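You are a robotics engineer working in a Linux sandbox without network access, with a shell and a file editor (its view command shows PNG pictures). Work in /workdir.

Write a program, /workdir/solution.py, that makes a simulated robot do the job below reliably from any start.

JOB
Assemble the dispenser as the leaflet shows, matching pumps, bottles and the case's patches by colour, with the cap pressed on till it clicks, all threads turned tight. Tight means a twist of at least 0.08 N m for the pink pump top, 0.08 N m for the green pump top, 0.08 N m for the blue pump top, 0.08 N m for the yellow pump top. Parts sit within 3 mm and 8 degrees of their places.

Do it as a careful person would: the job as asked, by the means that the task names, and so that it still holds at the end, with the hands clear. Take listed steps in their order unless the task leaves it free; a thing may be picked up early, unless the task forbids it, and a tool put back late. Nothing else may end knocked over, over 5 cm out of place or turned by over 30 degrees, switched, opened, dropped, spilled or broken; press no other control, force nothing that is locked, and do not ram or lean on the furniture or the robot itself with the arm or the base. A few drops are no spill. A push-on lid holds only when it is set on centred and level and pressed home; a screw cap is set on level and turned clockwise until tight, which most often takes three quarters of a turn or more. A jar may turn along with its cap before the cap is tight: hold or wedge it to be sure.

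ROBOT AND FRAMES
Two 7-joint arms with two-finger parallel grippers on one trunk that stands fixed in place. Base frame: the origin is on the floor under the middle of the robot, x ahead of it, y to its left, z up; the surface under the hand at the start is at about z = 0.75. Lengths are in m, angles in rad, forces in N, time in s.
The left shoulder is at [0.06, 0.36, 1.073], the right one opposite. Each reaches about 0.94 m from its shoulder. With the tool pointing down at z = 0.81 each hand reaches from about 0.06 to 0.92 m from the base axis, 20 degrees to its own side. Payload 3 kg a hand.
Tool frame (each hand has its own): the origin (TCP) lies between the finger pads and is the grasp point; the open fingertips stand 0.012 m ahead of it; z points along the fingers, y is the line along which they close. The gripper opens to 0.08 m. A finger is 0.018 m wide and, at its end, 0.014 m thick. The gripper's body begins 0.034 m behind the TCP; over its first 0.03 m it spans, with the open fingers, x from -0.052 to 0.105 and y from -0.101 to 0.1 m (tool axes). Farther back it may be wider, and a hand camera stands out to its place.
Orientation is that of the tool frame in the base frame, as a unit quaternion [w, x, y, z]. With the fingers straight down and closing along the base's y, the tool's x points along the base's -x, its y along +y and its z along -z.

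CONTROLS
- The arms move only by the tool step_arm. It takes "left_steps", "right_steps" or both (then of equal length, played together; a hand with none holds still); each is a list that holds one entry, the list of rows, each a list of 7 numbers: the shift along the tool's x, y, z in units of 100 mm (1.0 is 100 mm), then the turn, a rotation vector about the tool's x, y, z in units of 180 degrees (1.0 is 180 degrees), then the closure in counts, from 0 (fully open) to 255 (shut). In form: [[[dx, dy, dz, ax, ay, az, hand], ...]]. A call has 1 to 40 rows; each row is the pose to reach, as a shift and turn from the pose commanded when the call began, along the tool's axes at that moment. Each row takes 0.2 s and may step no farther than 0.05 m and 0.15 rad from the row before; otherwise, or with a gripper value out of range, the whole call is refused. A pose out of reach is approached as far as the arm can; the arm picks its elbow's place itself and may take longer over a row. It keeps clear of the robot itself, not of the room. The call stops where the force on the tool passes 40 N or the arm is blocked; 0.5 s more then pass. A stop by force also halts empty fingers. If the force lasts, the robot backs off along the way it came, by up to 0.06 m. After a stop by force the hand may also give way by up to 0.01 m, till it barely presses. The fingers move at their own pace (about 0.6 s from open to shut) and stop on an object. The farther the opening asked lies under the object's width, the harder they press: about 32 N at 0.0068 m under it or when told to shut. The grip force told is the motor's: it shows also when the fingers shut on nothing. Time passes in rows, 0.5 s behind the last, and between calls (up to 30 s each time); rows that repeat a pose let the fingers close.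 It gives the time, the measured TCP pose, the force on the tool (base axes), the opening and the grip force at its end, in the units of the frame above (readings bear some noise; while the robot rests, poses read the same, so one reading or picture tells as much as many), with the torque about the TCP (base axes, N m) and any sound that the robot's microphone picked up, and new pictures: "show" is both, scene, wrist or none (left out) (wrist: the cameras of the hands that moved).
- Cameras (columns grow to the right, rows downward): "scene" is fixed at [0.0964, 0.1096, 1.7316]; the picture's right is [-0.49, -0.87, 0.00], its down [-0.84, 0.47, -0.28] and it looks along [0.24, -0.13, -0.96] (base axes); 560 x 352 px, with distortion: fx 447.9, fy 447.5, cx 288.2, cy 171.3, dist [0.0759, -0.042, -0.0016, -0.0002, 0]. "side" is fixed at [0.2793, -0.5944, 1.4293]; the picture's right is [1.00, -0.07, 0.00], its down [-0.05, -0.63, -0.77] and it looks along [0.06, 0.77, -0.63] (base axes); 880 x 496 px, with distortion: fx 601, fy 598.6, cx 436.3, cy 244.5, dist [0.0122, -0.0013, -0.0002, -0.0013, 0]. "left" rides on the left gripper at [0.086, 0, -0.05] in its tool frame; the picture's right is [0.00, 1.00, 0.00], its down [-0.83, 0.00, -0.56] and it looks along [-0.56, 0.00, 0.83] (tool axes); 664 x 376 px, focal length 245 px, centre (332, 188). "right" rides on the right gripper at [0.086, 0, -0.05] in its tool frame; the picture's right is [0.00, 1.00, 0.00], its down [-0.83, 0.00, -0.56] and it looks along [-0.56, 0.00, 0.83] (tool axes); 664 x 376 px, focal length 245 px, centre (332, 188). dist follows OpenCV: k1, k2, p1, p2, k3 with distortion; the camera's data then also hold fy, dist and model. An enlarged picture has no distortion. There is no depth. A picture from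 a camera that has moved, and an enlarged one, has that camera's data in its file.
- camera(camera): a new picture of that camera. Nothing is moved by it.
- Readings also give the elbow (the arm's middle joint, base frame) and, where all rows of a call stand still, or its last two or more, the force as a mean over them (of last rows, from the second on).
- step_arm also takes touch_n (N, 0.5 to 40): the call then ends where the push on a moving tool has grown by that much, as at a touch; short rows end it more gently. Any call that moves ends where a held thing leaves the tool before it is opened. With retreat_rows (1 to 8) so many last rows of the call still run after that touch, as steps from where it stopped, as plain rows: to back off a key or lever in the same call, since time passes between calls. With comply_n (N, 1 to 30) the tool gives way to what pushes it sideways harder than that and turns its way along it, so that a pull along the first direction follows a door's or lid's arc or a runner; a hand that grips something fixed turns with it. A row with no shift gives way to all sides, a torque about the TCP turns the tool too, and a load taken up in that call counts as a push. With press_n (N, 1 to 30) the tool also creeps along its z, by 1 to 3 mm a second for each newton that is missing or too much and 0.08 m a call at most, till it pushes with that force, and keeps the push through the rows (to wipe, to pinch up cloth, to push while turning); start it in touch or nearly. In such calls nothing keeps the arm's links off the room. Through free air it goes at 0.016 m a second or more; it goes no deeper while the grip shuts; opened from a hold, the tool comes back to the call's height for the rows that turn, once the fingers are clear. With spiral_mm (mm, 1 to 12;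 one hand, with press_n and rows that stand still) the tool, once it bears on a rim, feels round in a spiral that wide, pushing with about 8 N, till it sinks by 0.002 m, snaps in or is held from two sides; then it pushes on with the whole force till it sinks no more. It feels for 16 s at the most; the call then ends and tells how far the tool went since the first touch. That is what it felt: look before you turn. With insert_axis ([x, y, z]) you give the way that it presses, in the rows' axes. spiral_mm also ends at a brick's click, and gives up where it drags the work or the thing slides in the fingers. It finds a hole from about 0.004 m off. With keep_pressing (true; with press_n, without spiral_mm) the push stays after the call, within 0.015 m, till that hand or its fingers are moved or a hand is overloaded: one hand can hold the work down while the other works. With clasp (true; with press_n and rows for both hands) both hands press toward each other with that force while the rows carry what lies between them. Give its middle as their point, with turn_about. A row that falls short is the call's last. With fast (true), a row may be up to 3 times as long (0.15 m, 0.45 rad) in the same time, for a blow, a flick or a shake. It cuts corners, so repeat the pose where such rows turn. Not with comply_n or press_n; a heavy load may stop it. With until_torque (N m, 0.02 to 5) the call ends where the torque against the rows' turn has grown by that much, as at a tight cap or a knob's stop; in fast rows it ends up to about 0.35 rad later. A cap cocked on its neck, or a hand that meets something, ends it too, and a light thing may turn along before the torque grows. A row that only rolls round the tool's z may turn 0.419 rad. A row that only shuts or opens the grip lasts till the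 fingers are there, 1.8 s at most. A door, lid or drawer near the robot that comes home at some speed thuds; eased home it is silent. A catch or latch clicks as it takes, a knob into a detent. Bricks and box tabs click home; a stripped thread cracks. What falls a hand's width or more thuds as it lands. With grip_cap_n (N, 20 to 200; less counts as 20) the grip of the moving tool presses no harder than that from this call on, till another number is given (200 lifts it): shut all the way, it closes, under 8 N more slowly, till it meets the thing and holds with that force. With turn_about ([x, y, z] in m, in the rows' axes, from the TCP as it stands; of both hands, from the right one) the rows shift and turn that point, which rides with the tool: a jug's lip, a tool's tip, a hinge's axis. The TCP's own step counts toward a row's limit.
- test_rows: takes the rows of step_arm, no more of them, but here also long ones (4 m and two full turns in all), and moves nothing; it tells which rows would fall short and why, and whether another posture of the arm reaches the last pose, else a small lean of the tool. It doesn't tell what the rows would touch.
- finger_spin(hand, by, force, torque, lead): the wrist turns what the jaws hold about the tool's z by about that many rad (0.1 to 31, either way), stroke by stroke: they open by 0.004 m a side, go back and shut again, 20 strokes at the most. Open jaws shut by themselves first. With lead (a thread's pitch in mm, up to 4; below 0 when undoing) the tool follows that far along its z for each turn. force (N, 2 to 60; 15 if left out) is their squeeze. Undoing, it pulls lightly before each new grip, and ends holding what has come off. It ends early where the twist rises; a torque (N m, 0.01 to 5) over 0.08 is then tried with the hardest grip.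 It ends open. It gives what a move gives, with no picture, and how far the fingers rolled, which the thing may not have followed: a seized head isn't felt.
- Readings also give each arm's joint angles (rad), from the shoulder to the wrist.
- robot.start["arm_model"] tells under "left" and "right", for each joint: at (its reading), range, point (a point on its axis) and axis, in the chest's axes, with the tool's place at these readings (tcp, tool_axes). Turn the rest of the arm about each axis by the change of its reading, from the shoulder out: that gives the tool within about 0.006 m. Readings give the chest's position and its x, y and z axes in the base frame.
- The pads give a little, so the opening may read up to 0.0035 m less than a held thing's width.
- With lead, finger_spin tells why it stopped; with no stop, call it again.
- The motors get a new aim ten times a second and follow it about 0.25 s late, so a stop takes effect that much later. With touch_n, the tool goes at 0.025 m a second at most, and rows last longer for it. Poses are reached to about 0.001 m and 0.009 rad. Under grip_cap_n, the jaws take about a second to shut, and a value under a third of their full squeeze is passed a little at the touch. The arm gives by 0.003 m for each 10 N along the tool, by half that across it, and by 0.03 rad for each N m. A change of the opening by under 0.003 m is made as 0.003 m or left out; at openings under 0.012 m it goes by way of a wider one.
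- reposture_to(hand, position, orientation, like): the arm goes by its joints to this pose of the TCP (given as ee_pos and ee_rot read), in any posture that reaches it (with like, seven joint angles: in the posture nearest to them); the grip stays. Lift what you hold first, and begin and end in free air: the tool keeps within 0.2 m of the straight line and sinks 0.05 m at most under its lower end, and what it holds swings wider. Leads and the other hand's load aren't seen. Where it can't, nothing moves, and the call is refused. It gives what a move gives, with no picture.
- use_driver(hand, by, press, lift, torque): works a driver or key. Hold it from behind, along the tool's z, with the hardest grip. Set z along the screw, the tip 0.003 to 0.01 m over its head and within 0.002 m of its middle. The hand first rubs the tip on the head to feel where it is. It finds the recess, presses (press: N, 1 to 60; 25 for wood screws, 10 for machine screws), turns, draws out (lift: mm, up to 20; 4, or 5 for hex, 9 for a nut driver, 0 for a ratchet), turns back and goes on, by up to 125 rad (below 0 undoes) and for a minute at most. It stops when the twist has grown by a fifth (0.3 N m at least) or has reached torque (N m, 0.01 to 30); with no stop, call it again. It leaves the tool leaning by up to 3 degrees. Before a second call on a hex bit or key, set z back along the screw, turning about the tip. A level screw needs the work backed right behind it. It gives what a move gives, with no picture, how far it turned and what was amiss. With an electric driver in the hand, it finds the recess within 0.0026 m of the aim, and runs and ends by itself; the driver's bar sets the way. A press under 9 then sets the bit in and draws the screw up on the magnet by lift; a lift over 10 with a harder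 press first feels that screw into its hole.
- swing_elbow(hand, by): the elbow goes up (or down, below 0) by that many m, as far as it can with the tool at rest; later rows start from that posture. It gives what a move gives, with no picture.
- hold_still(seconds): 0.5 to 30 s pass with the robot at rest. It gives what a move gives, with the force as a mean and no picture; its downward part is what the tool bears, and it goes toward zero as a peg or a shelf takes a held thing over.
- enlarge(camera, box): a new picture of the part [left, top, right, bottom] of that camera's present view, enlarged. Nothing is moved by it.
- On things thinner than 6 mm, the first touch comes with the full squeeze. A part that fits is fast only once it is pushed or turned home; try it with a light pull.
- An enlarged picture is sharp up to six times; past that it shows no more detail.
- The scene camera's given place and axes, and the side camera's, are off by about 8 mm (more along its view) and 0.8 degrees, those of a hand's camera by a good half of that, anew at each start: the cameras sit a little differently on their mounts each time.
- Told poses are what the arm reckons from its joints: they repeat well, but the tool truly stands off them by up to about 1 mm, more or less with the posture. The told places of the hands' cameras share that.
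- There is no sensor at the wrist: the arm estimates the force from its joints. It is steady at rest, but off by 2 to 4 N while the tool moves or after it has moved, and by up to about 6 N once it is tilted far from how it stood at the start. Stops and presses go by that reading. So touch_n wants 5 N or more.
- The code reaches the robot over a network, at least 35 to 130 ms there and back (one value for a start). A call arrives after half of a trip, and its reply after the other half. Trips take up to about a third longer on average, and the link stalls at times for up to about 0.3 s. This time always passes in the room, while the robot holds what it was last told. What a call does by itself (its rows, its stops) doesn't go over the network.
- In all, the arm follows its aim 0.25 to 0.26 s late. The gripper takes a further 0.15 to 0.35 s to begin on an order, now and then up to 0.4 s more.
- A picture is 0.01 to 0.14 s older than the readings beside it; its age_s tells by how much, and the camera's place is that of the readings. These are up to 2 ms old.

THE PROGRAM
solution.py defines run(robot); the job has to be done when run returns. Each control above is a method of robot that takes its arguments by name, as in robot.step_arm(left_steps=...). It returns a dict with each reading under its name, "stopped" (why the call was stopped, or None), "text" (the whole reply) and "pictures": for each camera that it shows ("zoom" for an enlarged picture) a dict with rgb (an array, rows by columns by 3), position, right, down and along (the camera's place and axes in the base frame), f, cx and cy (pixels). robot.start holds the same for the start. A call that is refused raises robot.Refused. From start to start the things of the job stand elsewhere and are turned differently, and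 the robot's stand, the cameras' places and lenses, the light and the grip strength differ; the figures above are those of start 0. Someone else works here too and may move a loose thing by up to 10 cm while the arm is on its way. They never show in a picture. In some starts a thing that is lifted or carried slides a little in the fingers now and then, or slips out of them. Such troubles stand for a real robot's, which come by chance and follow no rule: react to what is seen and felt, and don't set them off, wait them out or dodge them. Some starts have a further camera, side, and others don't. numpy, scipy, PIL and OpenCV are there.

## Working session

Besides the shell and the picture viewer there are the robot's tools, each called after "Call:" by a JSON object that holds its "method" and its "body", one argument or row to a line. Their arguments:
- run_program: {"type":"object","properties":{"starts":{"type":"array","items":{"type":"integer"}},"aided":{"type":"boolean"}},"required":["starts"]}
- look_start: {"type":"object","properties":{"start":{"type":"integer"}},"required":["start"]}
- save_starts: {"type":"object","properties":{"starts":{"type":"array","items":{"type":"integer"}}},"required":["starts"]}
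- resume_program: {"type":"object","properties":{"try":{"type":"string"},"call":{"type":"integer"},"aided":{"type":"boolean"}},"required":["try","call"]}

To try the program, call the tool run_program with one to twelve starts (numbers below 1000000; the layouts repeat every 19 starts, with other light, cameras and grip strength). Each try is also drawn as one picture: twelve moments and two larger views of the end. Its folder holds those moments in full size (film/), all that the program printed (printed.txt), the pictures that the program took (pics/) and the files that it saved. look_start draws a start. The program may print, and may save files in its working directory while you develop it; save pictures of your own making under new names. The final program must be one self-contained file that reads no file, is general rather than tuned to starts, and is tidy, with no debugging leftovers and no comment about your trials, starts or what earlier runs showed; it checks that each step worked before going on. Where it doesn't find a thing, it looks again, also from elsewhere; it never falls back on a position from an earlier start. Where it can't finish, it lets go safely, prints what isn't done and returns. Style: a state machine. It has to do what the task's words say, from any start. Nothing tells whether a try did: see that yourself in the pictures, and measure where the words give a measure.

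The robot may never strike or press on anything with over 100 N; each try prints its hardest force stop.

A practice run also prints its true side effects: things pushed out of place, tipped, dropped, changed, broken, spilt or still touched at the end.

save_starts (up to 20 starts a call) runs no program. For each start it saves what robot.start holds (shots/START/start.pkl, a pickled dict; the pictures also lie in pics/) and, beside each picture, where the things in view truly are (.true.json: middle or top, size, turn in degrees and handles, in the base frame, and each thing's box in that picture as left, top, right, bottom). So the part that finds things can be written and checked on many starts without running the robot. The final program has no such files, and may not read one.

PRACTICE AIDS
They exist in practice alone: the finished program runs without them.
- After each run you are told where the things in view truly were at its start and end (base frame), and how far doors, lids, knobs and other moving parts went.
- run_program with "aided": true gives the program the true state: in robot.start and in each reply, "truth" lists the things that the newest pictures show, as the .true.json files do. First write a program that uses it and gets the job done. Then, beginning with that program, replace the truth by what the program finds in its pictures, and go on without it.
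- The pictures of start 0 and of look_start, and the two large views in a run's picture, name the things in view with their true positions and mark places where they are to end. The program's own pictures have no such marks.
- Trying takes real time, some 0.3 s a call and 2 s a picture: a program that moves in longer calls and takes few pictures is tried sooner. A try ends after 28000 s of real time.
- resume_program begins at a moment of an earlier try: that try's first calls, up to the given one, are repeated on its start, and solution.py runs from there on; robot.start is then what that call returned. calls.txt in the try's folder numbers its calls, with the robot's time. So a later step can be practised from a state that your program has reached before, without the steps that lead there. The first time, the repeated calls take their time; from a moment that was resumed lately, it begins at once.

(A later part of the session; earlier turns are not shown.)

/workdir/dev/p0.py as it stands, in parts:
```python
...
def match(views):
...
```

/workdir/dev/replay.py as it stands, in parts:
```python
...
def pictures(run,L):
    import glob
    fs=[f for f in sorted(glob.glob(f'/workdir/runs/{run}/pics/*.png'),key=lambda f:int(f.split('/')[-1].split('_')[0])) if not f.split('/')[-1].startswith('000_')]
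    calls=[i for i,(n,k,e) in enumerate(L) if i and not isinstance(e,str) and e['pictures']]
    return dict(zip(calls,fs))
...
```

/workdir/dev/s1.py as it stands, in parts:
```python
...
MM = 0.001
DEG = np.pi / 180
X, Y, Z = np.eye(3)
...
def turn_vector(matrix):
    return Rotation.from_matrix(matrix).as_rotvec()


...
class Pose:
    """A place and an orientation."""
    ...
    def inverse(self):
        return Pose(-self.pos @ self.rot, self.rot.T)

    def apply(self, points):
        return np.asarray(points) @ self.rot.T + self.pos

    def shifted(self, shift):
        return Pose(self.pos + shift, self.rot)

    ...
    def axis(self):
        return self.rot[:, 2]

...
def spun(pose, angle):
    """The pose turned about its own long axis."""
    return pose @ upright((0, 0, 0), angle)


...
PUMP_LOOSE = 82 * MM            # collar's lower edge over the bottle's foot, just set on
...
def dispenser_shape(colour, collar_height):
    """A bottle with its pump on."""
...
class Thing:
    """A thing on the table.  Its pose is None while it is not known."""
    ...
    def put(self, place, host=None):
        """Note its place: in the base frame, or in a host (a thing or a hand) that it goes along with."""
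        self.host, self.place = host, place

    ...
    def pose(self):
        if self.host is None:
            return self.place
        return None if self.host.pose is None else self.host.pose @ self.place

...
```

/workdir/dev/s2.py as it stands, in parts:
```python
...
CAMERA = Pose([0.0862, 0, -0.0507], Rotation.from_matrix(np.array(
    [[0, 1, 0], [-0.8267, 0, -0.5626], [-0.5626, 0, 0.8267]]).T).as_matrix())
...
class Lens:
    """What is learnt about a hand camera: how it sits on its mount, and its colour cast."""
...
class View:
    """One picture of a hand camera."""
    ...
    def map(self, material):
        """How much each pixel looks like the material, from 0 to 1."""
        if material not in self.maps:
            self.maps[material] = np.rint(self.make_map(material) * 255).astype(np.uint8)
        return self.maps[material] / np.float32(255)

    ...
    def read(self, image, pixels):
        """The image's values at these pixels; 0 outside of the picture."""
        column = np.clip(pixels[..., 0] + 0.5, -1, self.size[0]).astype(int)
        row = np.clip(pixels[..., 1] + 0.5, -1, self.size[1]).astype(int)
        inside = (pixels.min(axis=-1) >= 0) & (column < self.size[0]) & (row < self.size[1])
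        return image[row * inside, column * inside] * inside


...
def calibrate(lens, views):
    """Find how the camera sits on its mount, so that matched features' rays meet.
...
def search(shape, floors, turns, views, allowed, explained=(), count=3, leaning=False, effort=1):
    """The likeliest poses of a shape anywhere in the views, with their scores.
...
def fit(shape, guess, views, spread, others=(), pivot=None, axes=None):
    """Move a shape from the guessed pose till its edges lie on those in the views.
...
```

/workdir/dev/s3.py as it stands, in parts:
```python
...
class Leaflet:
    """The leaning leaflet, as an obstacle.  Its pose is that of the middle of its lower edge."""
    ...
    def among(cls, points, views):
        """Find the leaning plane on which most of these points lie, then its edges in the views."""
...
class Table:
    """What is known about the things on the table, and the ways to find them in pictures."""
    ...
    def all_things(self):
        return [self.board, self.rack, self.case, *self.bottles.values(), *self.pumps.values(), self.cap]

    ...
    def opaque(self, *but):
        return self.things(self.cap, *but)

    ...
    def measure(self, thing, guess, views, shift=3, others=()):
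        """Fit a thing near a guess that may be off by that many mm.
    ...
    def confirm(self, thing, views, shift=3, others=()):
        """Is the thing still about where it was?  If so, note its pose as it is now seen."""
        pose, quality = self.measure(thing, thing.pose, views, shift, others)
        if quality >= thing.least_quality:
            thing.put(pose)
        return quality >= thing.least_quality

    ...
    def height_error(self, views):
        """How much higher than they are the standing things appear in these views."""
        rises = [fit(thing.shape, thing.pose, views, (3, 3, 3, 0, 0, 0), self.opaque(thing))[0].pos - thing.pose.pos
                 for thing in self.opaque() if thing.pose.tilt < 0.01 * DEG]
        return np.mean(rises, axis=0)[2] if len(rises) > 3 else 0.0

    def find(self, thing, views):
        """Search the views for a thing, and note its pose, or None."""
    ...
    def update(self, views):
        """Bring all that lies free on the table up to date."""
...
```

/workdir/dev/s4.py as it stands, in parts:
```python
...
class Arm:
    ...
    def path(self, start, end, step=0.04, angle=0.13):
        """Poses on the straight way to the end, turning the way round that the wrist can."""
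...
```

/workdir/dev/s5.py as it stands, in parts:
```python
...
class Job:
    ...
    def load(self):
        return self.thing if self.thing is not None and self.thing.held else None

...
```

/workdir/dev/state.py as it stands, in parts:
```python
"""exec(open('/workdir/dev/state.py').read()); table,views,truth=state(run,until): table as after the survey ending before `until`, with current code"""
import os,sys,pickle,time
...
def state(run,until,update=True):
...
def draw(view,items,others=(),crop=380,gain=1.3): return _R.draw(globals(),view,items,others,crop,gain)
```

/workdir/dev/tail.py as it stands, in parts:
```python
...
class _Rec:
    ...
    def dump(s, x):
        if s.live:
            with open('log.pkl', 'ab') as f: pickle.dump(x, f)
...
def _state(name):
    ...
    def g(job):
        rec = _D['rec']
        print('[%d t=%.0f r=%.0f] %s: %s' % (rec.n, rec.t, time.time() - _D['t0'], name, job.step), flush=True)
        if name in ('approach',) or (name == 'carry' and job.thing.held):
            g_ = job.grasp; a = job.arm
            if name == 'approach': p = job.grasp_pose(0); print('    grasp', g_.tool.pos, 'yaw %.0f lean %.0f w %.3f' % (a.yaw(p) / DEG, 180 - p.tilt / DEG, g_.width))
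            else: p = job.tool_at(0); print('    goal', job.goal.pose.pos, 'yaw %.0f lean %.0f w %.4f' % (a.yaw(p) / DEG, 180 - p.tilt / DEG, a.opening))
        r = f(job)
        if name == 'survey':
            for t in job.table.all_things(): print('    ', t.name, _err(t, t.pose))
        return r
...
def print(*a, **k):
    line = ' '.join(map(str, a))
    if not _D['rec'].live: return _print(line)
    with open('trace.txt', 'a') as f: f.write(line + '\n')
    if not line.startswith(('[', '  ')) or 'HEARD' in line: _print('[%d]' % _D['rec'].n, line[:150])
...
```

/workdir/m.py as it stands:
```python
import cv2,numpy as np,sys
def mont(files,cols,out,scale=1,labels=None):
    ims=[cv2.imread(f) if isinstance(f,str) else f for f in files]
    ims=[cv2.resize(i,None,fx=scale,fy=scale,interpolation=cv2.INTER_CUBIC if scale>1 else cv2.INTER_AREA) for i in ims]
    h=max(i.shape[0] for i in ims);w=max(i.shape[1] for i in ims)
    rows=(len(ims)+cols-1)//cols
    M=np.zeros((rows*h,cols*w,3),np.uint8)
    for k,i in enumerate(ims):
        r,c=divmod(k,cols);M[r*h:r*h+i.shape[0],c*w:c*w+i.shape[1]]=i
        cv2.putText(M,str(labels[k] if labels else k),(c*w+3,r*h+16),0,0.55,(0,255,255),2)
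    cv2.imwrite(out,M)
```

View /workdir/v1.png

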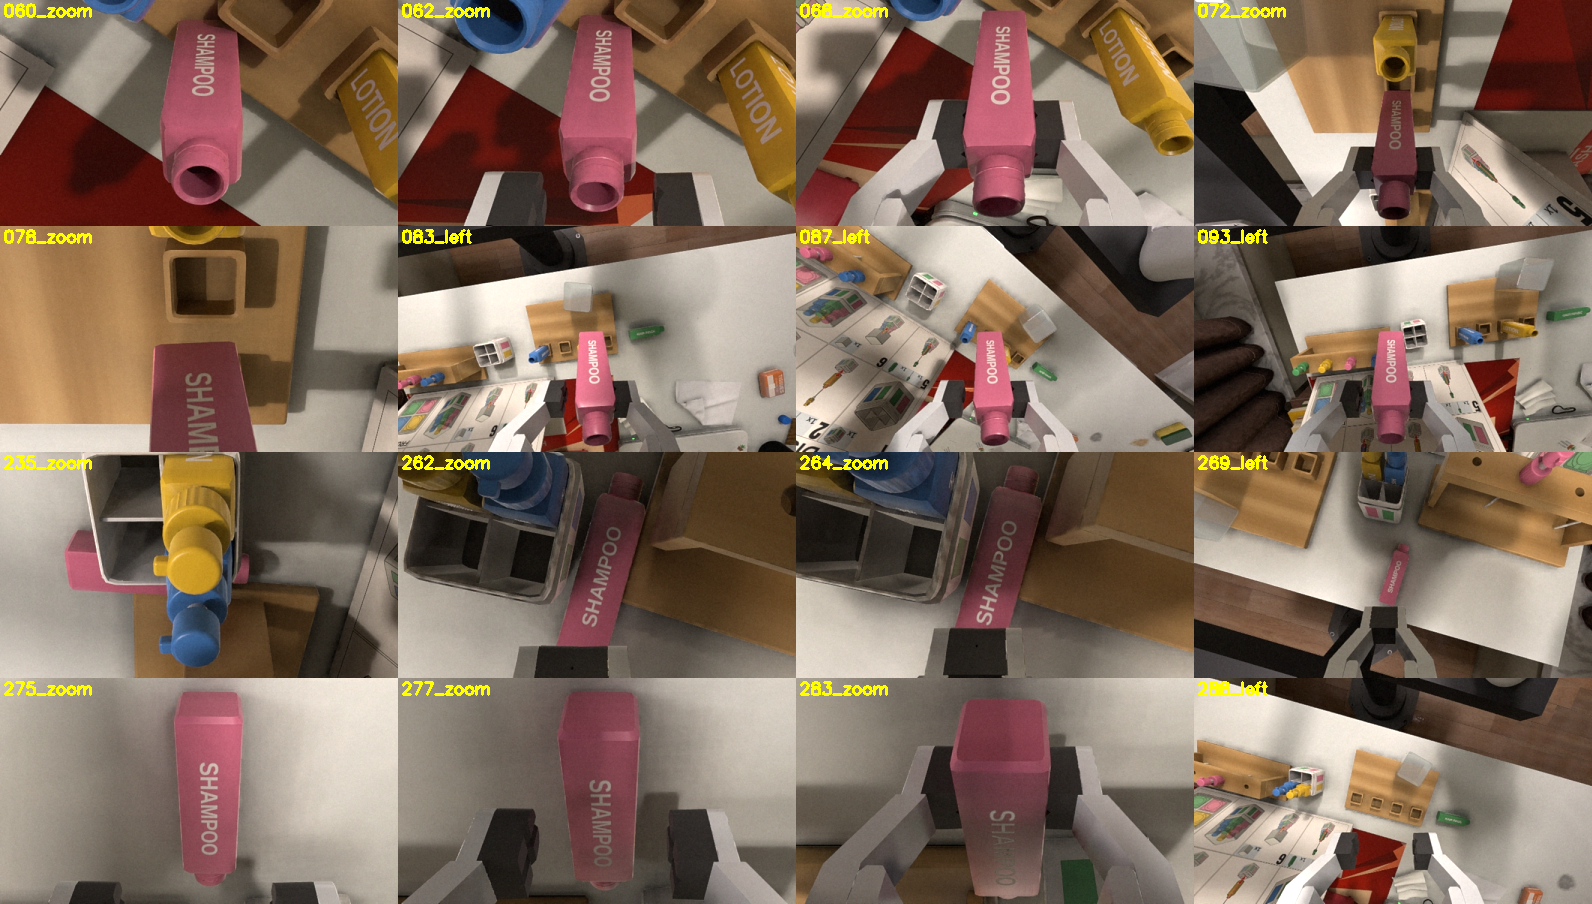

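```bash
cd /workdir; python3 - <<'E'
from m import mont
import json,cv2
p='runs/025_start248/pics/'
a=[cv2.imread(p+x+'.png') for x in ('068_zoom','072_zoom','084_zoom','088_zoom','094_zoom','098_zoom')]
b=[cv2.resize(cv2.imread(p+x+'.png')[150:376,132:532],(664,376),interpolation=cv2.INTER_CUBIC) for x in ('083_left','093_left','097_left')]
mont([cv2.convertScaleAbs(i,alpha=1.5) for i in a[:2]+b+[cv2.imread(p+'100_left.png')]],2,'v1.png',1,'068 072 083 093 097 100'.split())
print(open(p+'078_zoom.json').read())
E
grep -n "def finger_blocks" -A22 dev/s1.py; grep -n "def finger_points" -A14 dev/s1.py
```

```text
{"position": [0.4803, 0.2401, 0.9508], "right": [1.0, 0.0014, 0.0001], "down": [0.001, -0.8268, 0.5625], "along": [0.0009, -0.5625, -0.8268], "f": 843.6, "cx": 364.7, "cy": 234.4, "age_s": 0.13}
295:def finger_blocks(opening):
296-    """The fingers at that opening, in the tool frame."""
297-    pieces = [((-9, 9), (0, 14), (-9, 11)), ((-10, 10), (6, 20), (-18, -9)),
298-              ((-11, 11), (12, 27), (-36, -18))]
299-    return [block(xs, side * (np.array(ys) + opening / 2 / MM), zs)
300-            for side in (-1, 1) for xs, ys, zs in pieces]
301-
302-
303-def surface_points(corners, spacing):
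304-    """Points all over the faces of a block."""
305-    low, high = corners.min(axis=0), corners.max(axis=0)
306-    counts = np.ceil((high - low) / spacing).astype(int) + 1
307-    points = np.array(list(itertools.product(*map(np.linspace, low, high, counts))))
308-    return points[((points == low) | (points == high)).any(axis=1)]
309-
310-
311-@functools.lru_cache(maxsize=None)
312-def finger_points(opening):
313-    return np.vstack([surface_points(corners, 4 * MM) for corners in finger_blocks(opening)])
314-
315-
316-HAND_POINTS = np.vstack([surface_points(block(xs, ys, zs), spacing * MM) for xs, ys, zs, spacing in [
317-    ((-24, 24), (-101, 101), (-60, -35), 10), ((-32, 32), (-104, 104), (-110, -60), 20),
312:def finger_points(opening):
313-    return np.vstack([surface_points(corners, 4 * MM) for corners in finger_blocks(opening)])
314-
315-
316-HAND_POINTS = np.vstack([surface_points(block(xs, ys, zs), spacing * MM) for xs, ys, zs, spacing in [
317-    ((-24, 24), (-101, 101), (-60, -35), 10), ((-32, 32), (-104, 104), (-110, -60), 20),
318-    ((-52, -20), (-30, 30), (-85, -45), 12), ((66, 105), (-20, 20), (-75, -34), 10),
319-    ((20, 90), (-20, 20), (-110, -60), 20), ((-55, 55), (-55, 55), (-270, -110), 30)]])
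320-
321-
322-class Thing:
323-    """A thing on the table.  Its pose is None while it is not known."""
324-
325-    def __init__(self, name, shape, least_quality=0.5, colour=None):
326-        self.name, self.shape, self.least_quality, self.colour = name, shape, least_quality, colour
```

View /workdir/v1.png

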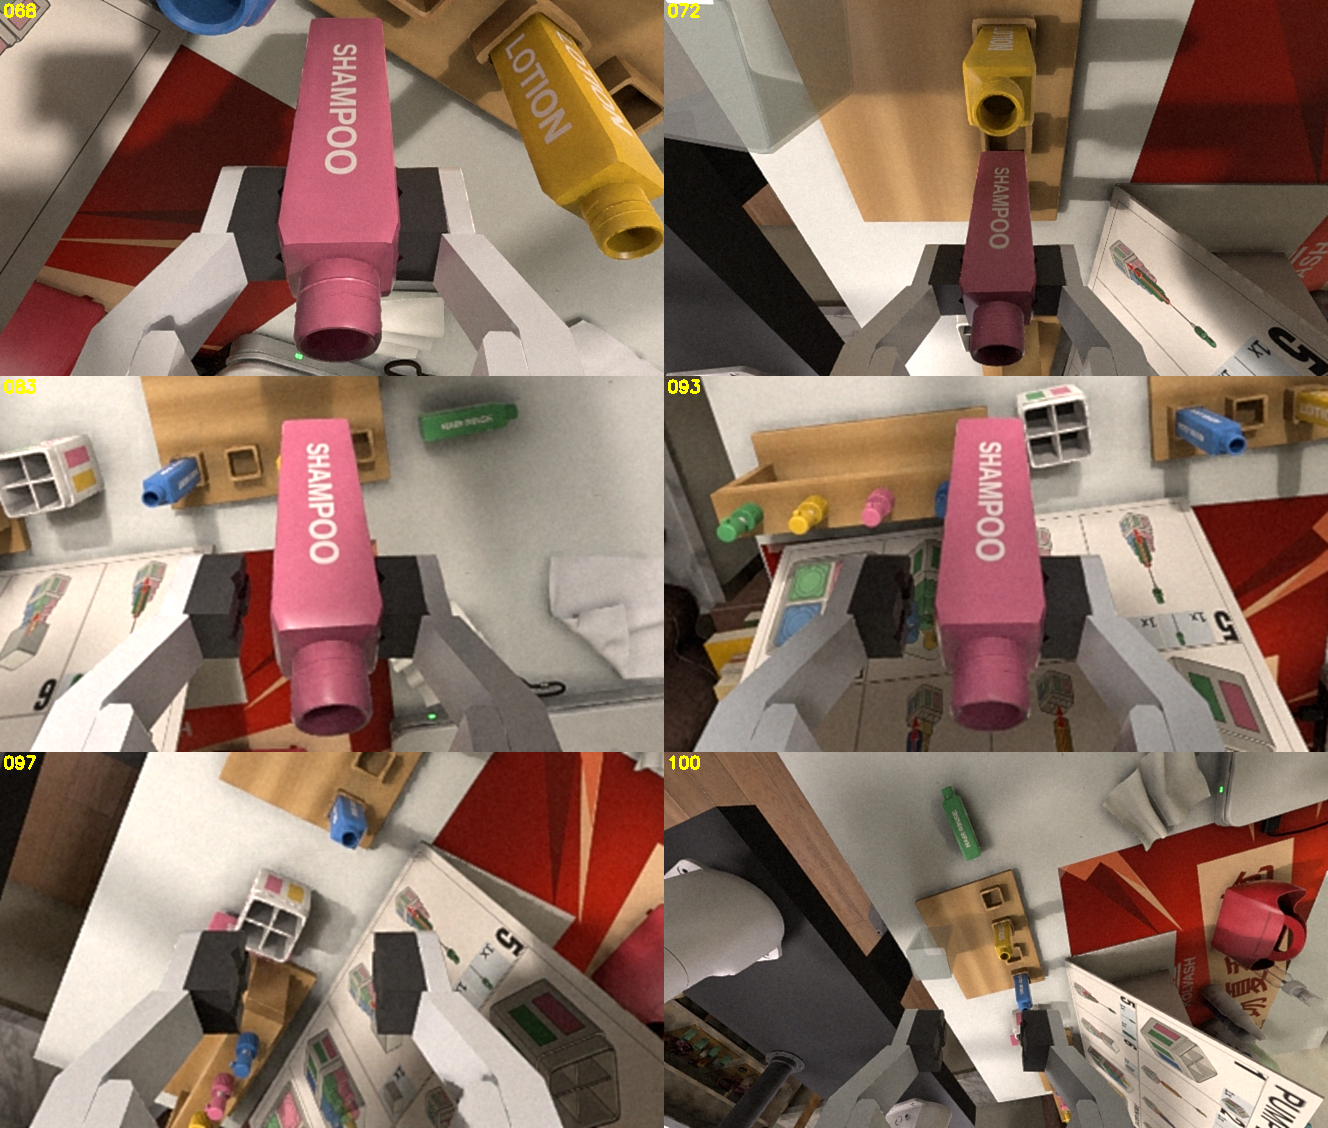

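```bash
cd /workdir; python3 - <<'E'
import glob,json,os
run='runs/025_start253'
calls=[l.split() for l in open(run+'/calls.txt')]
pc=[c for c in calls if c[3] in('camera','enlarge')]
fs=[f for f in sorted(glob.glob(run+'/pics/*.png')) if not os.path.basename(f).startswith('000')]
print(len(pc),len(fs))
s=''
for c,f in zip(pc,fs):
    d=json.load(open(f[:-3]+'json'))
    if d['position'][2]<1.1: s+='%s/%s:%.2f,%.2f,%.2f  '%(c[0],os.path.basename(f)[:3],*d['position'])
    else: s+='.'
print(s)
print([c[0] for c in calls if c[3]=='finger_spin'])
E
```

```text
163 163
......14/017:0.36,0.02,1.09  15/018:0.36,0.02,1.09  ....25/031:0.61,-0.21,0.91  27/033:0.61,-0.21,0.87  32/039:0.61,-0.21,0.92  35/043:0.72,0.30,0.93  40/049:0.72,0.30,0.88  48/058:0.71,0.30,0.93  ....58/071:0.40,0.10,1.09  59/072:0.40,0.10,1.09  ....68/083:0.65,0.16,0.98  70/085:0.65,0.16,0.94  78/095:0.65,0.14,0.98  80/097:0.65,0.16,0.94  89/107:0.66,0.14,0.98  91/109:0.66,0.14,0.93  96/115:0.66,0.14,0.93  99/118:0.72,0.09,1.01  102/122:0.72,0.09,0.96  107/128:0.72,0.09,0.96  111/132:0.64,-0.06,0.95  113/134:0.64,-0.05,0.91  118/139:0.64,-0.05,0.96  121/143:0.68,0.01,0.97  126/148:0.69,0.01,0.92  135/158:0.68,0.01,0.96  138/161:0.66,0.05,0.98  ....148/172:0.28,-0.11,1.07  149/173:0.28,-0.11,1.07  ......161/186:0.66,0.05,0.98  ....171/196:0.35,-0.09,1.09  172/197:0.35,-0.09,1.09  ....181/207:0.66,0.05,0.98  183/209:0.66,0.04,0.94  ....193/220:0.35,-0.14,1.07  194/221:0.35,-0.14,1.07  ....203/231:0.66,0.05,0.98  205/233:0.67,0.04,0.94  213/242:0.66,0.05,0.98  215/244:0.66,0.05,0.94  224/254:0.65,0.09,0.98  226/256:0.64,0.09,0.94  231/261:0.64,0.09,0.93  234/264:0.70,-0.10,1.01  237/267:0.70,-0.10,0.96  242/273:0.70,-0.10,0.96  246/277:0.64,-0.11,0.93  248/279:0.63,-0.11,0.89  253/284:0.63,-0.11,0.94  256/288:0.67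,0.06,0.95  259/291:0.68,0.06,0.89  267/299:0.67,0.06,0.94  270/302:0.65,0.10,0.98  ....280/313:0.34,0.06,1.08  281/314:0.34,0.06,1.08  ....290/323:0.65,0.09,0.98  ....300/334:0.34,0.04,1.08  301/335:0.34,0.04,1.08  ....310/344:0.66,0.08,0.98  ....320/355:0.33,-0.02,1.08  321/356:0.33,-0.02,1.08  ......333/368:0.65,0.09,0.98  ....343/378:0.39,0.13,1.09  344/379:0.39,0.13,1.09  ....355/391:0.65,0.09,0.98  ..362/398:0.43,-0.03,1.09  363/399:0.43,-0.03,1.09  ..369/406:0.65,0.09,0.98  371/408:0.66,0.08,0.94  ....381/418:0.35,-0.12,1.08  382/419:0.35,-0.12,1.08  ....391/428:0.65,0.09,0.98  393/430:0.66,0.09,0.94  
['73', '83', '208', '218']
```

```bash
cd /workdir; python3 - <<'E'
from m import mont
import glob,cv2
p='runs/025_start253/pics/'
n='049 058 083 085 161 186 207 209 231 233 302 323 344 406 408 430'.split()
mont([glob.glob(p+x+'_*.png')[0] for x in n],4,'v1.png',0.6,n)
E
```

```text
(no output)
```

View /workdir/v1.png

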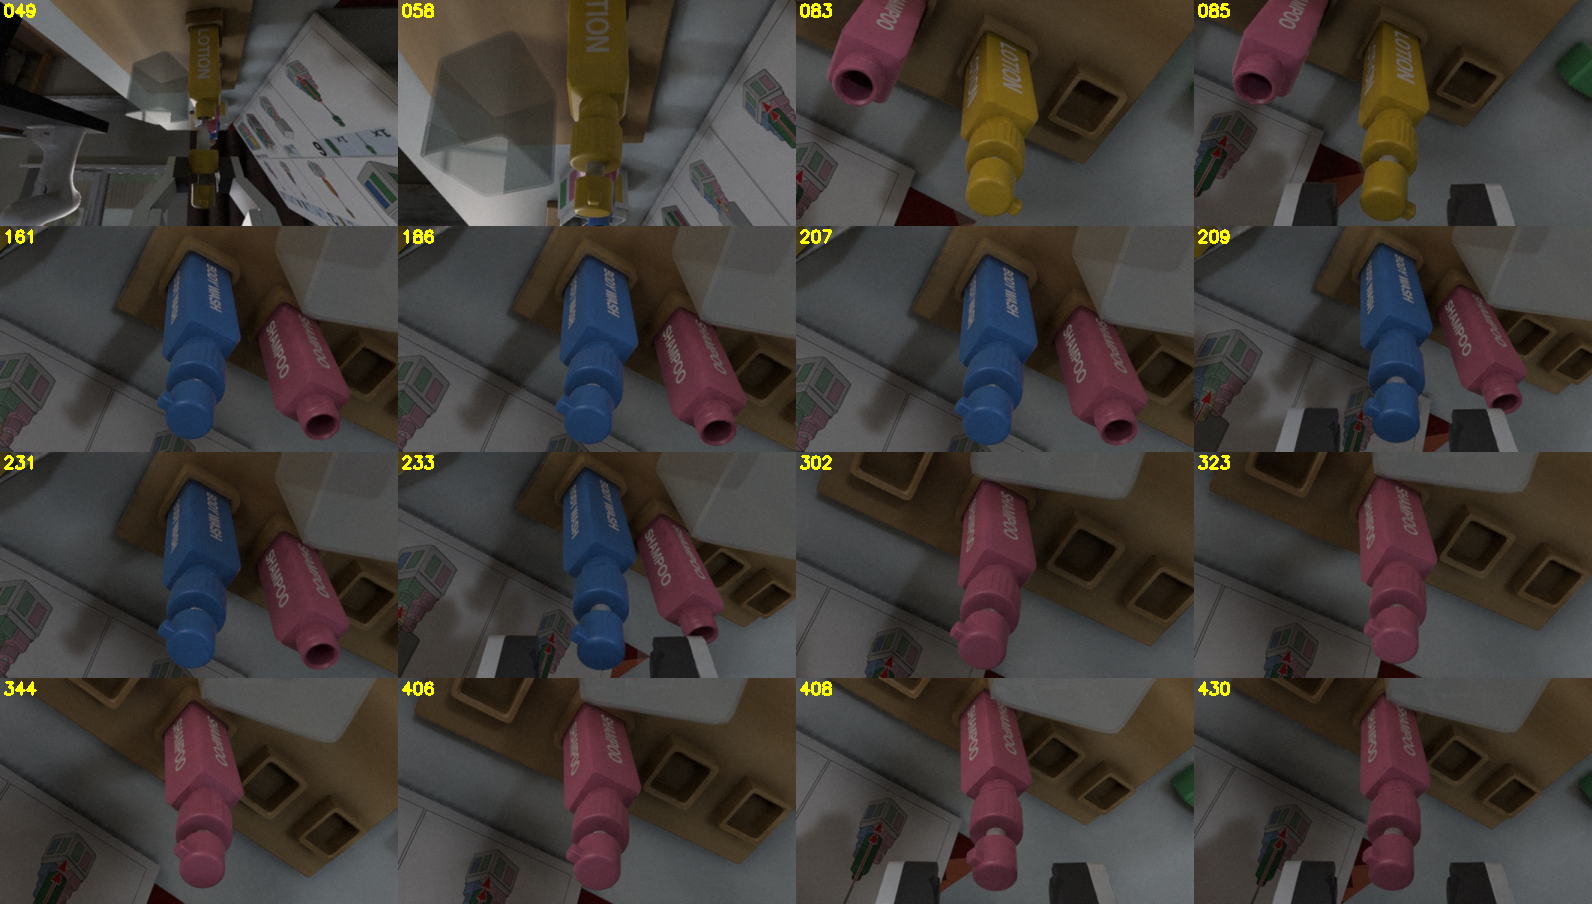

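```bash
cd /workdir; export OMP_NUM_THREADS=1 OPENBLAS_NUM_THREADS=1; cat > dev/bare.py <<'E'
"""offline helper for runs of the final build (no log.pkl): exec(open('/workdir/dev/bare.py').read()); t,lens=first(run); v=view(run,'302',lens,opening)"""
exec(open('/workdir/dev/state.py').read())
import glob,json
def files(run): return [f for f in sorted(glob.glob(f'/workdir/runs/{run}/pics/*.png')) if not os.path.basename(f).startswith('000')]
def view(run,n,lens,w=0.034):
    f=n if '/' in n else glob.glob(f'/workdir/runs/{run}/pics/{n}_*.png')[0]
    return View(dict(json.load(open(f[:-3]+'json')),rgb=cv2.imread(f)[...,::-1].copy()),lens,w)
def first(run,verbose=False):
    fs=files(run); n=next(i for i,f in enumerate(fs) if json.load(open(f[:-3]+'json'))['position'][2]<1.03)
    lens=Lens(); V=[view(run,f,lens,0.08) for f in fs[:n]]
    t=Table(); t.find(t.board,V[:2]); t.leaflet=Leaflet.among(calibrate(lens,V),V); t.update(V); h=t.height_error(V)
    if verbose: print(n,'views; lens',lens.error.pos/MM,turn_vector(lens.error.rot)/DEG,'height error',h/MM,'cast',lens.cast)
    lens.error=lens.error.shifted(Z@CAMERA.rot*h); t.update(V)
    return t,lens,V
E
cat > t13.py <<'E'
exec(open('/workdir/dev/bare.py').read())
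run='025_start253'; t,lens,V=first(run,True)
for x in t.all_things(): print(x.name,x.pose and x.pose.pos, x.pose and round(x.pose.yaw/DEG), x.pose and round(x.pose.tilt/DEG))
ims=[];names=[]
for n,c in (('083','yellow'),('161','blue'),('302','pink'),('344','pink')):
    b=t.bottles[c]; b.shape=dispenser_shape(c,PUMP_LOOSE); v=view(run,n,lens)
    if c in t.pumps: del t.pumps[c]
    if c=='pink': t.bottles['yellow'].put(None); t.bottles['blue'].put(None)
    for yaw in (0,90,180,270):
        p,q=t.measure(b,spun(b.pose,yaw*DEG),[v]); print(n,c,yaw,p.pos,round(p.tilt/DEG,1),round(q,2))
        if yaw==0: ims+=[draw(v,[(b.shape,p)],t.opaque(b),crop=400,gain=2)]; names+=[n+' q%.2f'%q]
    ims+=[cv2.resize(cv2.cvtColor((v.map(c)*255).astype(np.uint8),cv2.COLOR_GRAY2BGR)[:,144:520],(400,400))]; names+=['map']
mont(ims,4,'/workdir/v1.png',1,names)
E
time python3 t13.py
```

```text
12 views; lens [-4.2517 -0.8528 -5.4686] [-0.3392  0.2998 -0.3955] height error 0.07380892255219873 cast [-0.0141  0.0045  0.007 ]
board [0.6817 0.1748 0.75  ] 5 0
rack [ 0.7148 -0.1923  0.75  ] -5 0
case [ 0.73  -0.001  0.75 ] -26 0
yellow bottle [0.7183 0.2047 0.762 ] 93 0
blue bottle [0.7278 0.0977 0.762 ] 3 0
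pink bottle [0.7232 0.1511 0.762 ] 5 0
green bottle [0.6712 0.3102 0.7614] 93 90
yellow pump [ 0.7115 -0.2178  0.838 ] -5 0
blue pump [ 0.7215 -0.1104  0.838 ] -5 0
pink pump [ 0.7163 -0.1642  0.838 ] -5 0
green pump [ 0.7067 -0.2718  0.838 ] -5 0
cap [0.6604 0.1366 0.762 ] 24 0
083 yellow 0 [0.7188 0.2043 0.762 ] 0.0 0.69
083 yellow 90 [0.7188 0.2043 0.762 ] 0.0 0.69
083 yellow 180 [0.7188 0.2043 0.762 ] 0.0 0.69
083 yellow 270 [0.7188 0.2043 0.762 ] 0.0 0.69
161 blue 0 [0.7281 0.1018 0.7628] 3.9 0.53
161 blue 90 [0.7281 0.1018 0.7628] 3.9 0.53
161 blue 180 [0.7281 0.1018 0.7628] 3.9 0.53
161 blue 270 [0.7281 0.1018 0.7628] 3.9 0.53
302 pink 0 [0.7207 0.1539 0.7631] 4.9 0.37
302 pink 90 [0.7207 0.1539 0.7631] 4.9 0.37
302 pink 180 [0.7207 0.1539 0.7631] 4.9 0.37
302 pink 270 [0.7207 0.1539 0.7631] 4.9 0.37
344 pink 0 [0.7227 0.1495 0.762 ] 0.0 0.62
344 pink 90 [0.7227 0.1495 0.762 ] 0.0 0.62
344 pink 180 [0.7227 0.1495 0.762 ] 0.0 0.62
344 pink 270 [0.7227 0.1495 0.762 ] 0.0 0.62
real	1m1.010s
user	1m1.239s
sys	0m0.840s
```

View /workdir/v1.png

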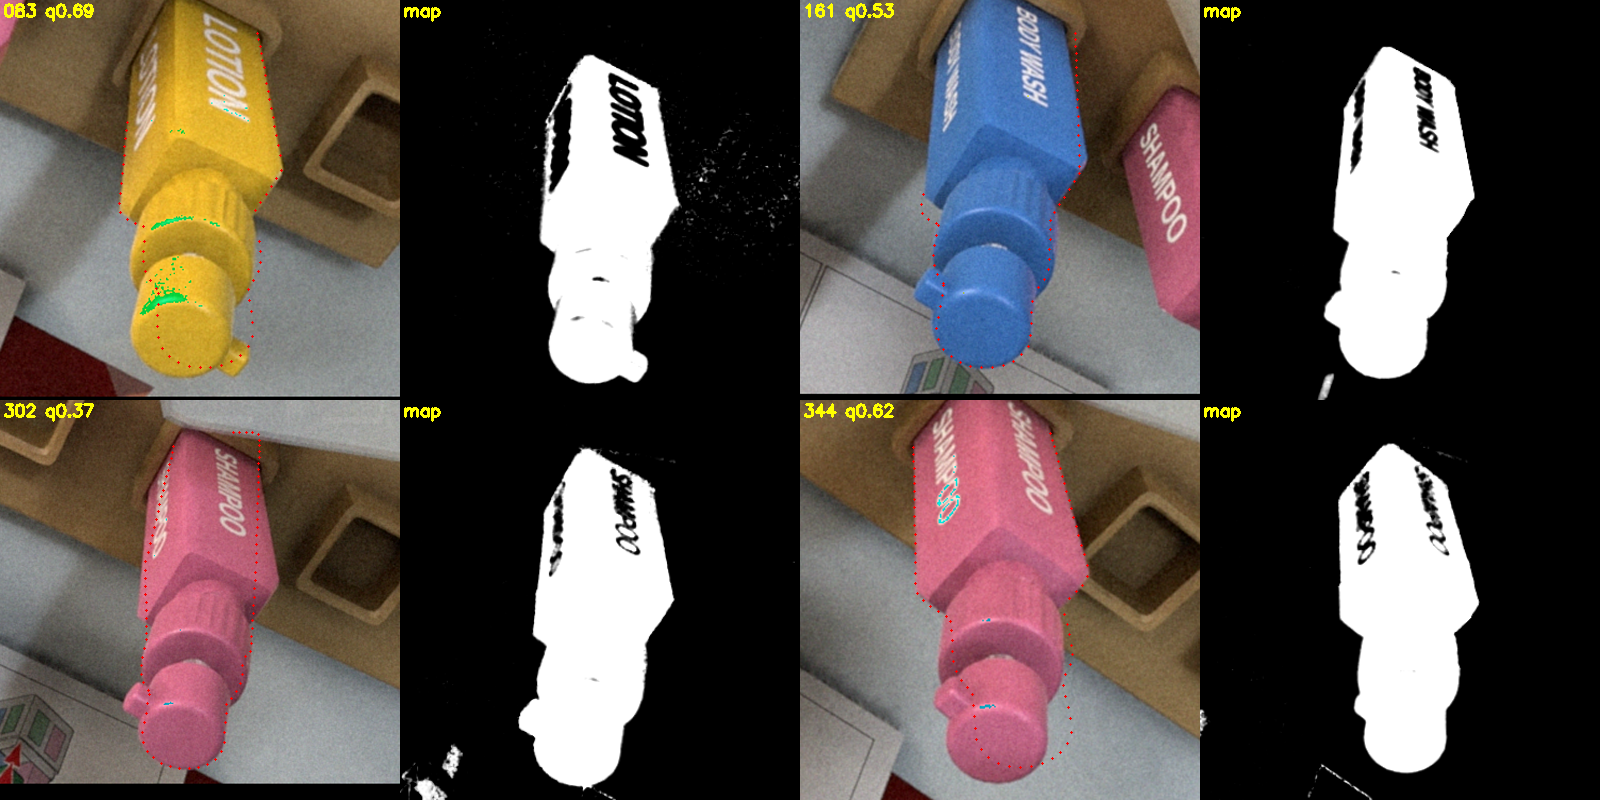

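```bash
cd /workdir; python3 - <<'E'
import glob,re
rows=[]
for f in sorted(glob.glob('runs/0[12][0-9]_*/trace.txt')):
    if f<'runs/018': continue
    L=open(f).read().split('\n')
    for k,l in enumerate(L):
        m=re.match(r'\[(\d+).*insert: move the (\w+) pump',l)
        if not m: continue
        j=next((j for j in range(k+1,len(L)) if L[j].startswith('[')),None)
        if j is None or 'release' not in L[j]: continue
        seg=L[k:j]; fe=[x for x in seg if 'feel' in x][-1]; left=[float(x) for x in re.search(r'left \[(.*?)\]',fe)[1].split()]
        g=lambda x:[float(v) for v in re.search(r'ERR \[(.*?)\]',x)[1].split()] if 'ERR' in x else [0,0,0]
        lo=g([x for x in seg if 'load q' in x][-1]); mb=[x for x in seg if 'measure' in x]; me=g(mb[-1]) if mb else [0,0,0]
        rest=L[j:j+30]; sp=[re.search(r'(-?[\d.]+) (\d+|None) \[',x)[1] for x in rest if 'spin' in x]; q=[re.search(r'q ([\d.]+)',x)[1] for x in rest if 'measure' in x][:3]
        rows.append((left[2]-4,f[5:-10],m[2],round(lo[0]-me[0],1),round(lo[1]-me[1],1),lo[2],sp,q))
import numpy as np
print(len(rows),np.histogram([r[0] for r in rows],np.arange(-4,10))[0])
for r in sorted(rows)[-22:]: print('%.1f'%r[0],*r[1:])
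E
grep -n "PUMP_\|THREAD" dev/s1.py; sed -n '/^def pump_solids/,/^def case_shape/p;/^def pump_shape/,/^def case_shape/p' dev/s1.py | head -60; sed -n '/^def bottle_solids/,/^def pump/p' dev/s1.py | head -30
```

```text
167 [  0   0   0  38 107  15   1   0   0   4   2   0   0]
1.0 019_start20 yellow -0.2 -0.3 1.0 ['9.442'] ['0.65', '0.96', '0.97']
1.0 020_start101 yellow -0.2 0.7 1.1 ['9.756'] ['0.76', '0.88', '0.85']
1.1 020_start107 yellow -0.2 -0.4 0.2 ['9.564'] ['0.66', '0.99', '0.97']
1.1 021_start128 yellow 0.2 -1.3 -0.4 ['9.652'] ['0.62', '0.99', '0.99']
1.2 021_start119 pink -1.2 0.1 2.7 [] ['0.90']
1.3 020_start101 green 0.0 -1.5 1.3 ['9.669'] ['0.74', '0.87', '0.91']
1.4 018_start29 green 0.8 0.1 0.2 ['9.791'] ['0.71', '0.95', '0.97']
1.6 022_start139 yellow 1.3 1.6 0.1 ['9.564'] ['0.74', '0.97', '0.94']
1.7 020_start107 green 1.4 -0.2 1.1 ['9.285'] ['0.59', '0.94', '0.94']
1.7 021_start114 yellow -0.4 -2.3 0.3 ['9.495'] ['0.54', '0.99', '0.98']
1.7 024_start215 green 2.8 1.6 -0.9 ['8.762'] ['0.49', '0.93', '0.94']
1.7 024_start221 yellow 0.5 0.1 1.8 ['9.564'] ['0.60', '0.92', '0.88']
1.8 018_start32 blue 0.7 0.1 2.0 ['9.477'] ['0.67', '0.91', '0.88']
1.9 018_start32 yellow 2.2 1.5 1.6 ['9.756'] ['0.54', '0.93', '0.89']
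1.9 020_start106 yellow -1.1 -0.1 1.8 ['9.652'] ['0.65', '0.97', '0.90']
2.1 024_start221 blue 0.4 0.8 1.6 ['9.739'] ['0.65', '0.88', '0.88']
5.5 024_start212 green 1.1 0.7 0.3 ['9.547'] ['0.67', '0.97', '0.93']
5.5 024_start227 blue -0.7 0.0 -0.1 ['9.896'] ['0.64', '0.99', '0.97']
5.6 020_start102 yellow -0.8 -1.2 0.2 ['9.407'] ['0.71', '0.93', '0.94']
5.6 024_start215 blue 1.6 -0.2 -2.1 ['9.372'] ['0.79', '0.99', '0.93']
6.2 022_start135 green 0.1 -0.5 -0.8 ['9.756'] ['0.69', '0.98', '0.94']
6.9 018_start63 yellow 0.4 1.2 0.1 [] ['0.42', '0.49']
192:PUMP_LOOSE = 82 * MM            # collar's lower edge over the bottle's foot, just set on
193:PUMP_TIGHT = 78 * MM            # the same, screwed home
194:PUMP_TUBE = 70 * MM             # from the collar's lower edge to the tube's end
195:THREAD_PITCH = 2.5 * MM
196:THREAD_TURN = 538 * DEG         # from setting on to tight
def pump_solids(colour, z=0):
    return [Solid(colour, ring(9.1, z), ring(9.7, z + 0.6), ring(9.7, z + 13.6), ring(8.7, z + 14.6)),
            Solid(None, ring(3.5, z + 14), ring(3.5, z + 21)),
            Solid(colour, ring(7.1, z + 20.7), ring(7.1, z + 32), ring(6, z + 33.1))]


def bottle_shape(colour):
    return Shape([bottle_body(colour, 7.5, 80.3), Solid(colour, ring(7.5, 78), ring(7.5, 89))],
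                 [Mark("light", ring(5.4, 89), sign=-1)],
                 [(colour, 1, block([0], [0], range(8, 89, 13)), None),
                  (colour, 1, block((-7, 7), (-7, 7), (20, 45, 70)), None),
                  (colour, -0.4, block((-20, 20), (-20, 20), (20, 45, 70)), None),
                  (colour, -1, block([0], [0], (-14, 104)), None)])


def pump_shape(colour):
def pump_shape(colour):
    tube = [Solid("plain", ring(4.3, 0), ring(4.3, -10), ring(1.6, -16)),
    tube = [Solid("plain", ring(4.3, 0), ring(4.3, -10), ring(1.6, -16)),
            Solid("plain", ring(1.6, -15), ring(1.6, -70))]
            Solid("plain", ring(1.6, -15), ring(1.6, -70))]
    return Shape(pump_solids(colour) + tube, [],
    return Shape(pump_solids(colour) + tube, [],
                 [(colour, 2, block([0], [0], (4, 10, 24, 30)), None),
                 [(colour, 2, block([0], [0], (4, 10, 24, 30)), None),
                  (colour, 1, block((-5, 5), (-5, 5), [8]), None),
                  (colour, 1, block((-5, 5), (-5, 5), [8]), None),
                  (colour, -0.5, block((-15, 15), (-15, 15), (8, 26)), None),
                  (colour, -0.5, block((-15, 15), (-15, 15), (8, 26)), None),
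                  (colour, -1, block([0], [0], (-25, 48)), None)])
                  (colour, -1, block([0], [0], (-25, 48)), None)])




def dispenser_shape(colour, collar_height):
def dispenser_shape(colour, collar_height):
    """A bottle with its pump on."""
    """A bottle with its pump on."""
    return Shape([bottle_body(colour, 9, 78.2)] + pump_solids(colour, collar_height / MM), [],
    return Shape([bottle_body(colour, 9, 78.2)] + pump_solids(colour, collar_height / MM), [],
                 [(colour, 1, block([0], [0], (8, 22, 36, 50, 64, 76, 86, 105)), None),
                 [(colour, 1, block([0], [0], (8, 22, 36, 50, 64, 76, 86, 105)), None),
                  (colour, 1, block((-7, 7), (-7, 7), (20, 45, 70)), None),
                  (colour, 1, block((-7, 7), (-7, 7), (20, 45, 70)), None),
                  (colour, -0.4, block((-20, 20), (-20, 20), (20, 50, 90)), None),
                  (colour, -0.4, block((-20, 20), (-20, 20), (20, 50, 90)), None),
                  (colour, -1, block([0], [0], (-14, 126)), None)])
                  (colour, -1, block([0], [0], (-14, 126)), None)])




def case_shape():
def case_shape():
```

```bash
cd /workdir; export OMP_NUM_THREADS=1 OPENBLAS_NUM_THREADS=1; cat >> dev/bare.py <<'E'
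def cached(run):
    f=f'/tmp/bare_{run}.pkl'; P=lambda p:None if p is None else (p.pos,p.rot)
    if not os.path.exists(f):
        t,lens,V=first(run,True)
        pickle.dump(dict(lens=(P(lens.error),lens.cast),leaflet=(P(t.leaflet.pose),t.leaflet.margin),things={x.name:P(x.pose) for x in t.all_things()}),open(f,'wb'))
    d=pickle.load(open(f,'rb')); lens=Lens(); lens.error=Pose(*d['lens'][0]); lens.cast=d['lens'][1]; lens.calibrated=True
    t=Table(); t.leaflet=Leaflet(Pose(*d['leaflet'][0]),d['leaflet'][1])
    for x in t.all_things(): x.put(d['things'][x.name] and Pose(*d['things'][x.name]))
    return t,lens
E
cat > t13.py <<'E'
exec(open('/workdir/dev/bare.py').read())
run='025_start253'; t,lens=cached(run); ims=[];names=[]
for c,a,rest in (('yellow',('031','033'),('039','043','049')),('blue',('132','134'),('139','143','148')),('pink',('277','279'),('284','288','291'))):
    p=t.pumps[c]; b=t.bottles[c]; V=[view(run,n,lens,0.036) for n in a]; t.confirm(p,V[:1]); t.confirm(p,V); print(c,'pump',p.pose.pos,p.pose.tilt/DEG)
    g=V[1].tool.shifted(-Z*0.03); seat=g.inverse()@p.pose; seat=seat.shifted(-Y*seat.pos[1]); p.put(None)
    for n in rest:
        v=view(run,n,lens,0.019); tool=v.tool; guess=tool@seat
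        pose,q=fit(p.shape,guess,[v],(2,2,2,2,2,0),t.opaque(),tool.pos)
        th=Thing('p',p.shape); th.put(pose); s=''
        if n!=rest[0]:
            bp,bq=t.measure(b,b.pose,[v],2,[th]); s=' bottle %s t%.1f q%.2f rel %s'%(bp.pos,bp.tilt/DEG,bq,((pose.pos-bp.apply(Z*0.089))/MM).round(1))
            ims.append(draw(v,[(p.shape,pose),(b.shape,bp)],[],crop=520,gain=2)); names.append(n)
        print(n,'lean %.0f'%(180-tool.tilt/DEG),'pump',pose.pos,'axis',(pose.axis[:2]/DEG).round(1),'q%.2f'%q,'in hand',((tool.inverse()@pose).pos/MM).round(1),s)
mont(ims,3,'/workdir/v1.png',1,names)
E
time python3 t13.py
```

```text
12 views; lens [-4.2517 -0.8528 -5.4686] [-0.3392  0.2998 -0.3955] height error 0.07380892255219873 cast [-0.0141  0.0045  0.007 ]
yellow pump [ 0.7113 -0.2183  0.838 ] 0.0
039 lean 38 pump [ 0.7114 -0.2197  0.9197] axis [ 0.5 -0.2] q0.79 in hand [10.7 -0.6 14.3] 
043 lean 38 pump [0.7203 0.2059 0.9275] axis [ 0.2 -1.8] q0.78 in hand [12.6 -0.1 13.6]  bottle [0.718  0.2057 0.762 ] t0.0 q0.70 rel [ 2.3  0.1 76.5]
049 lean 38 pump [0.7175 0.205  0.8735] axis [ 0.3 -0.9] q0.74 in hand [10.9 -0.1 14.7]  bottle [0.7189 0.2049 0.7605] t2.2 q0.76 rel [-0.8  3.5 24.1]
blue pump [ 0.7212 -0.1104  0.838 ] 0.0
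139 lean 15 pump [ 0.7201 -0.1107  0.9198] axis [ 2.  -1.3] q0.86 in hand [ 4.9 -0.8 15.6] 
143 lean 15 pump [0.7283 0.097  0.9276] axis [0.5 0.7] q0.88 in hand [ 3.8 -0.7 16.1]  bottle [0.7284 0.0968 0.762 ] t0.0 q0.92 rel [-0.1  0.2 76.6]
148 lean 15 pump [0.7282 0.0961 0.8738] axis [0.9 1.8] q0.85 in hand [ 4.5 -0.8 15.8]  bottle [0.7285 0.0966 0.762 ] t0.0 q0.97 rel [-0.3 -0.5 22.8]
pink pump [ 0.7161 -0.1642  0.838 ] 0.0
284 lean 30 pump [ 0.7156 -0.165   0.9206] axis [ 1.4 -1.3] q0.74 in hand [ 8.5 -0.8 14.9] 
288 lean 30 pump [0.7232 0.1498 0.9276] axis [-0.2  1. ] q0.73 in hand [ 8.2 -0.8 15.2]  bottle [0.723  0.1501 0.762 ] t0.0 q0.95 rel [ 0.2 -0.3 76.6]
291 lean 30 pump [0.7246 0.1508 0.874 ] axis [0.7 1.1] q0.87 in hand [ 8.3 -0.8 15.1]  bottle [0.7227 0.1494 0.762 ] t0.0 q0.96 rel [ 1.9  1.4 23. ]
real	1m2.562s
user	1m2.933s
sys	0m0.680s
```

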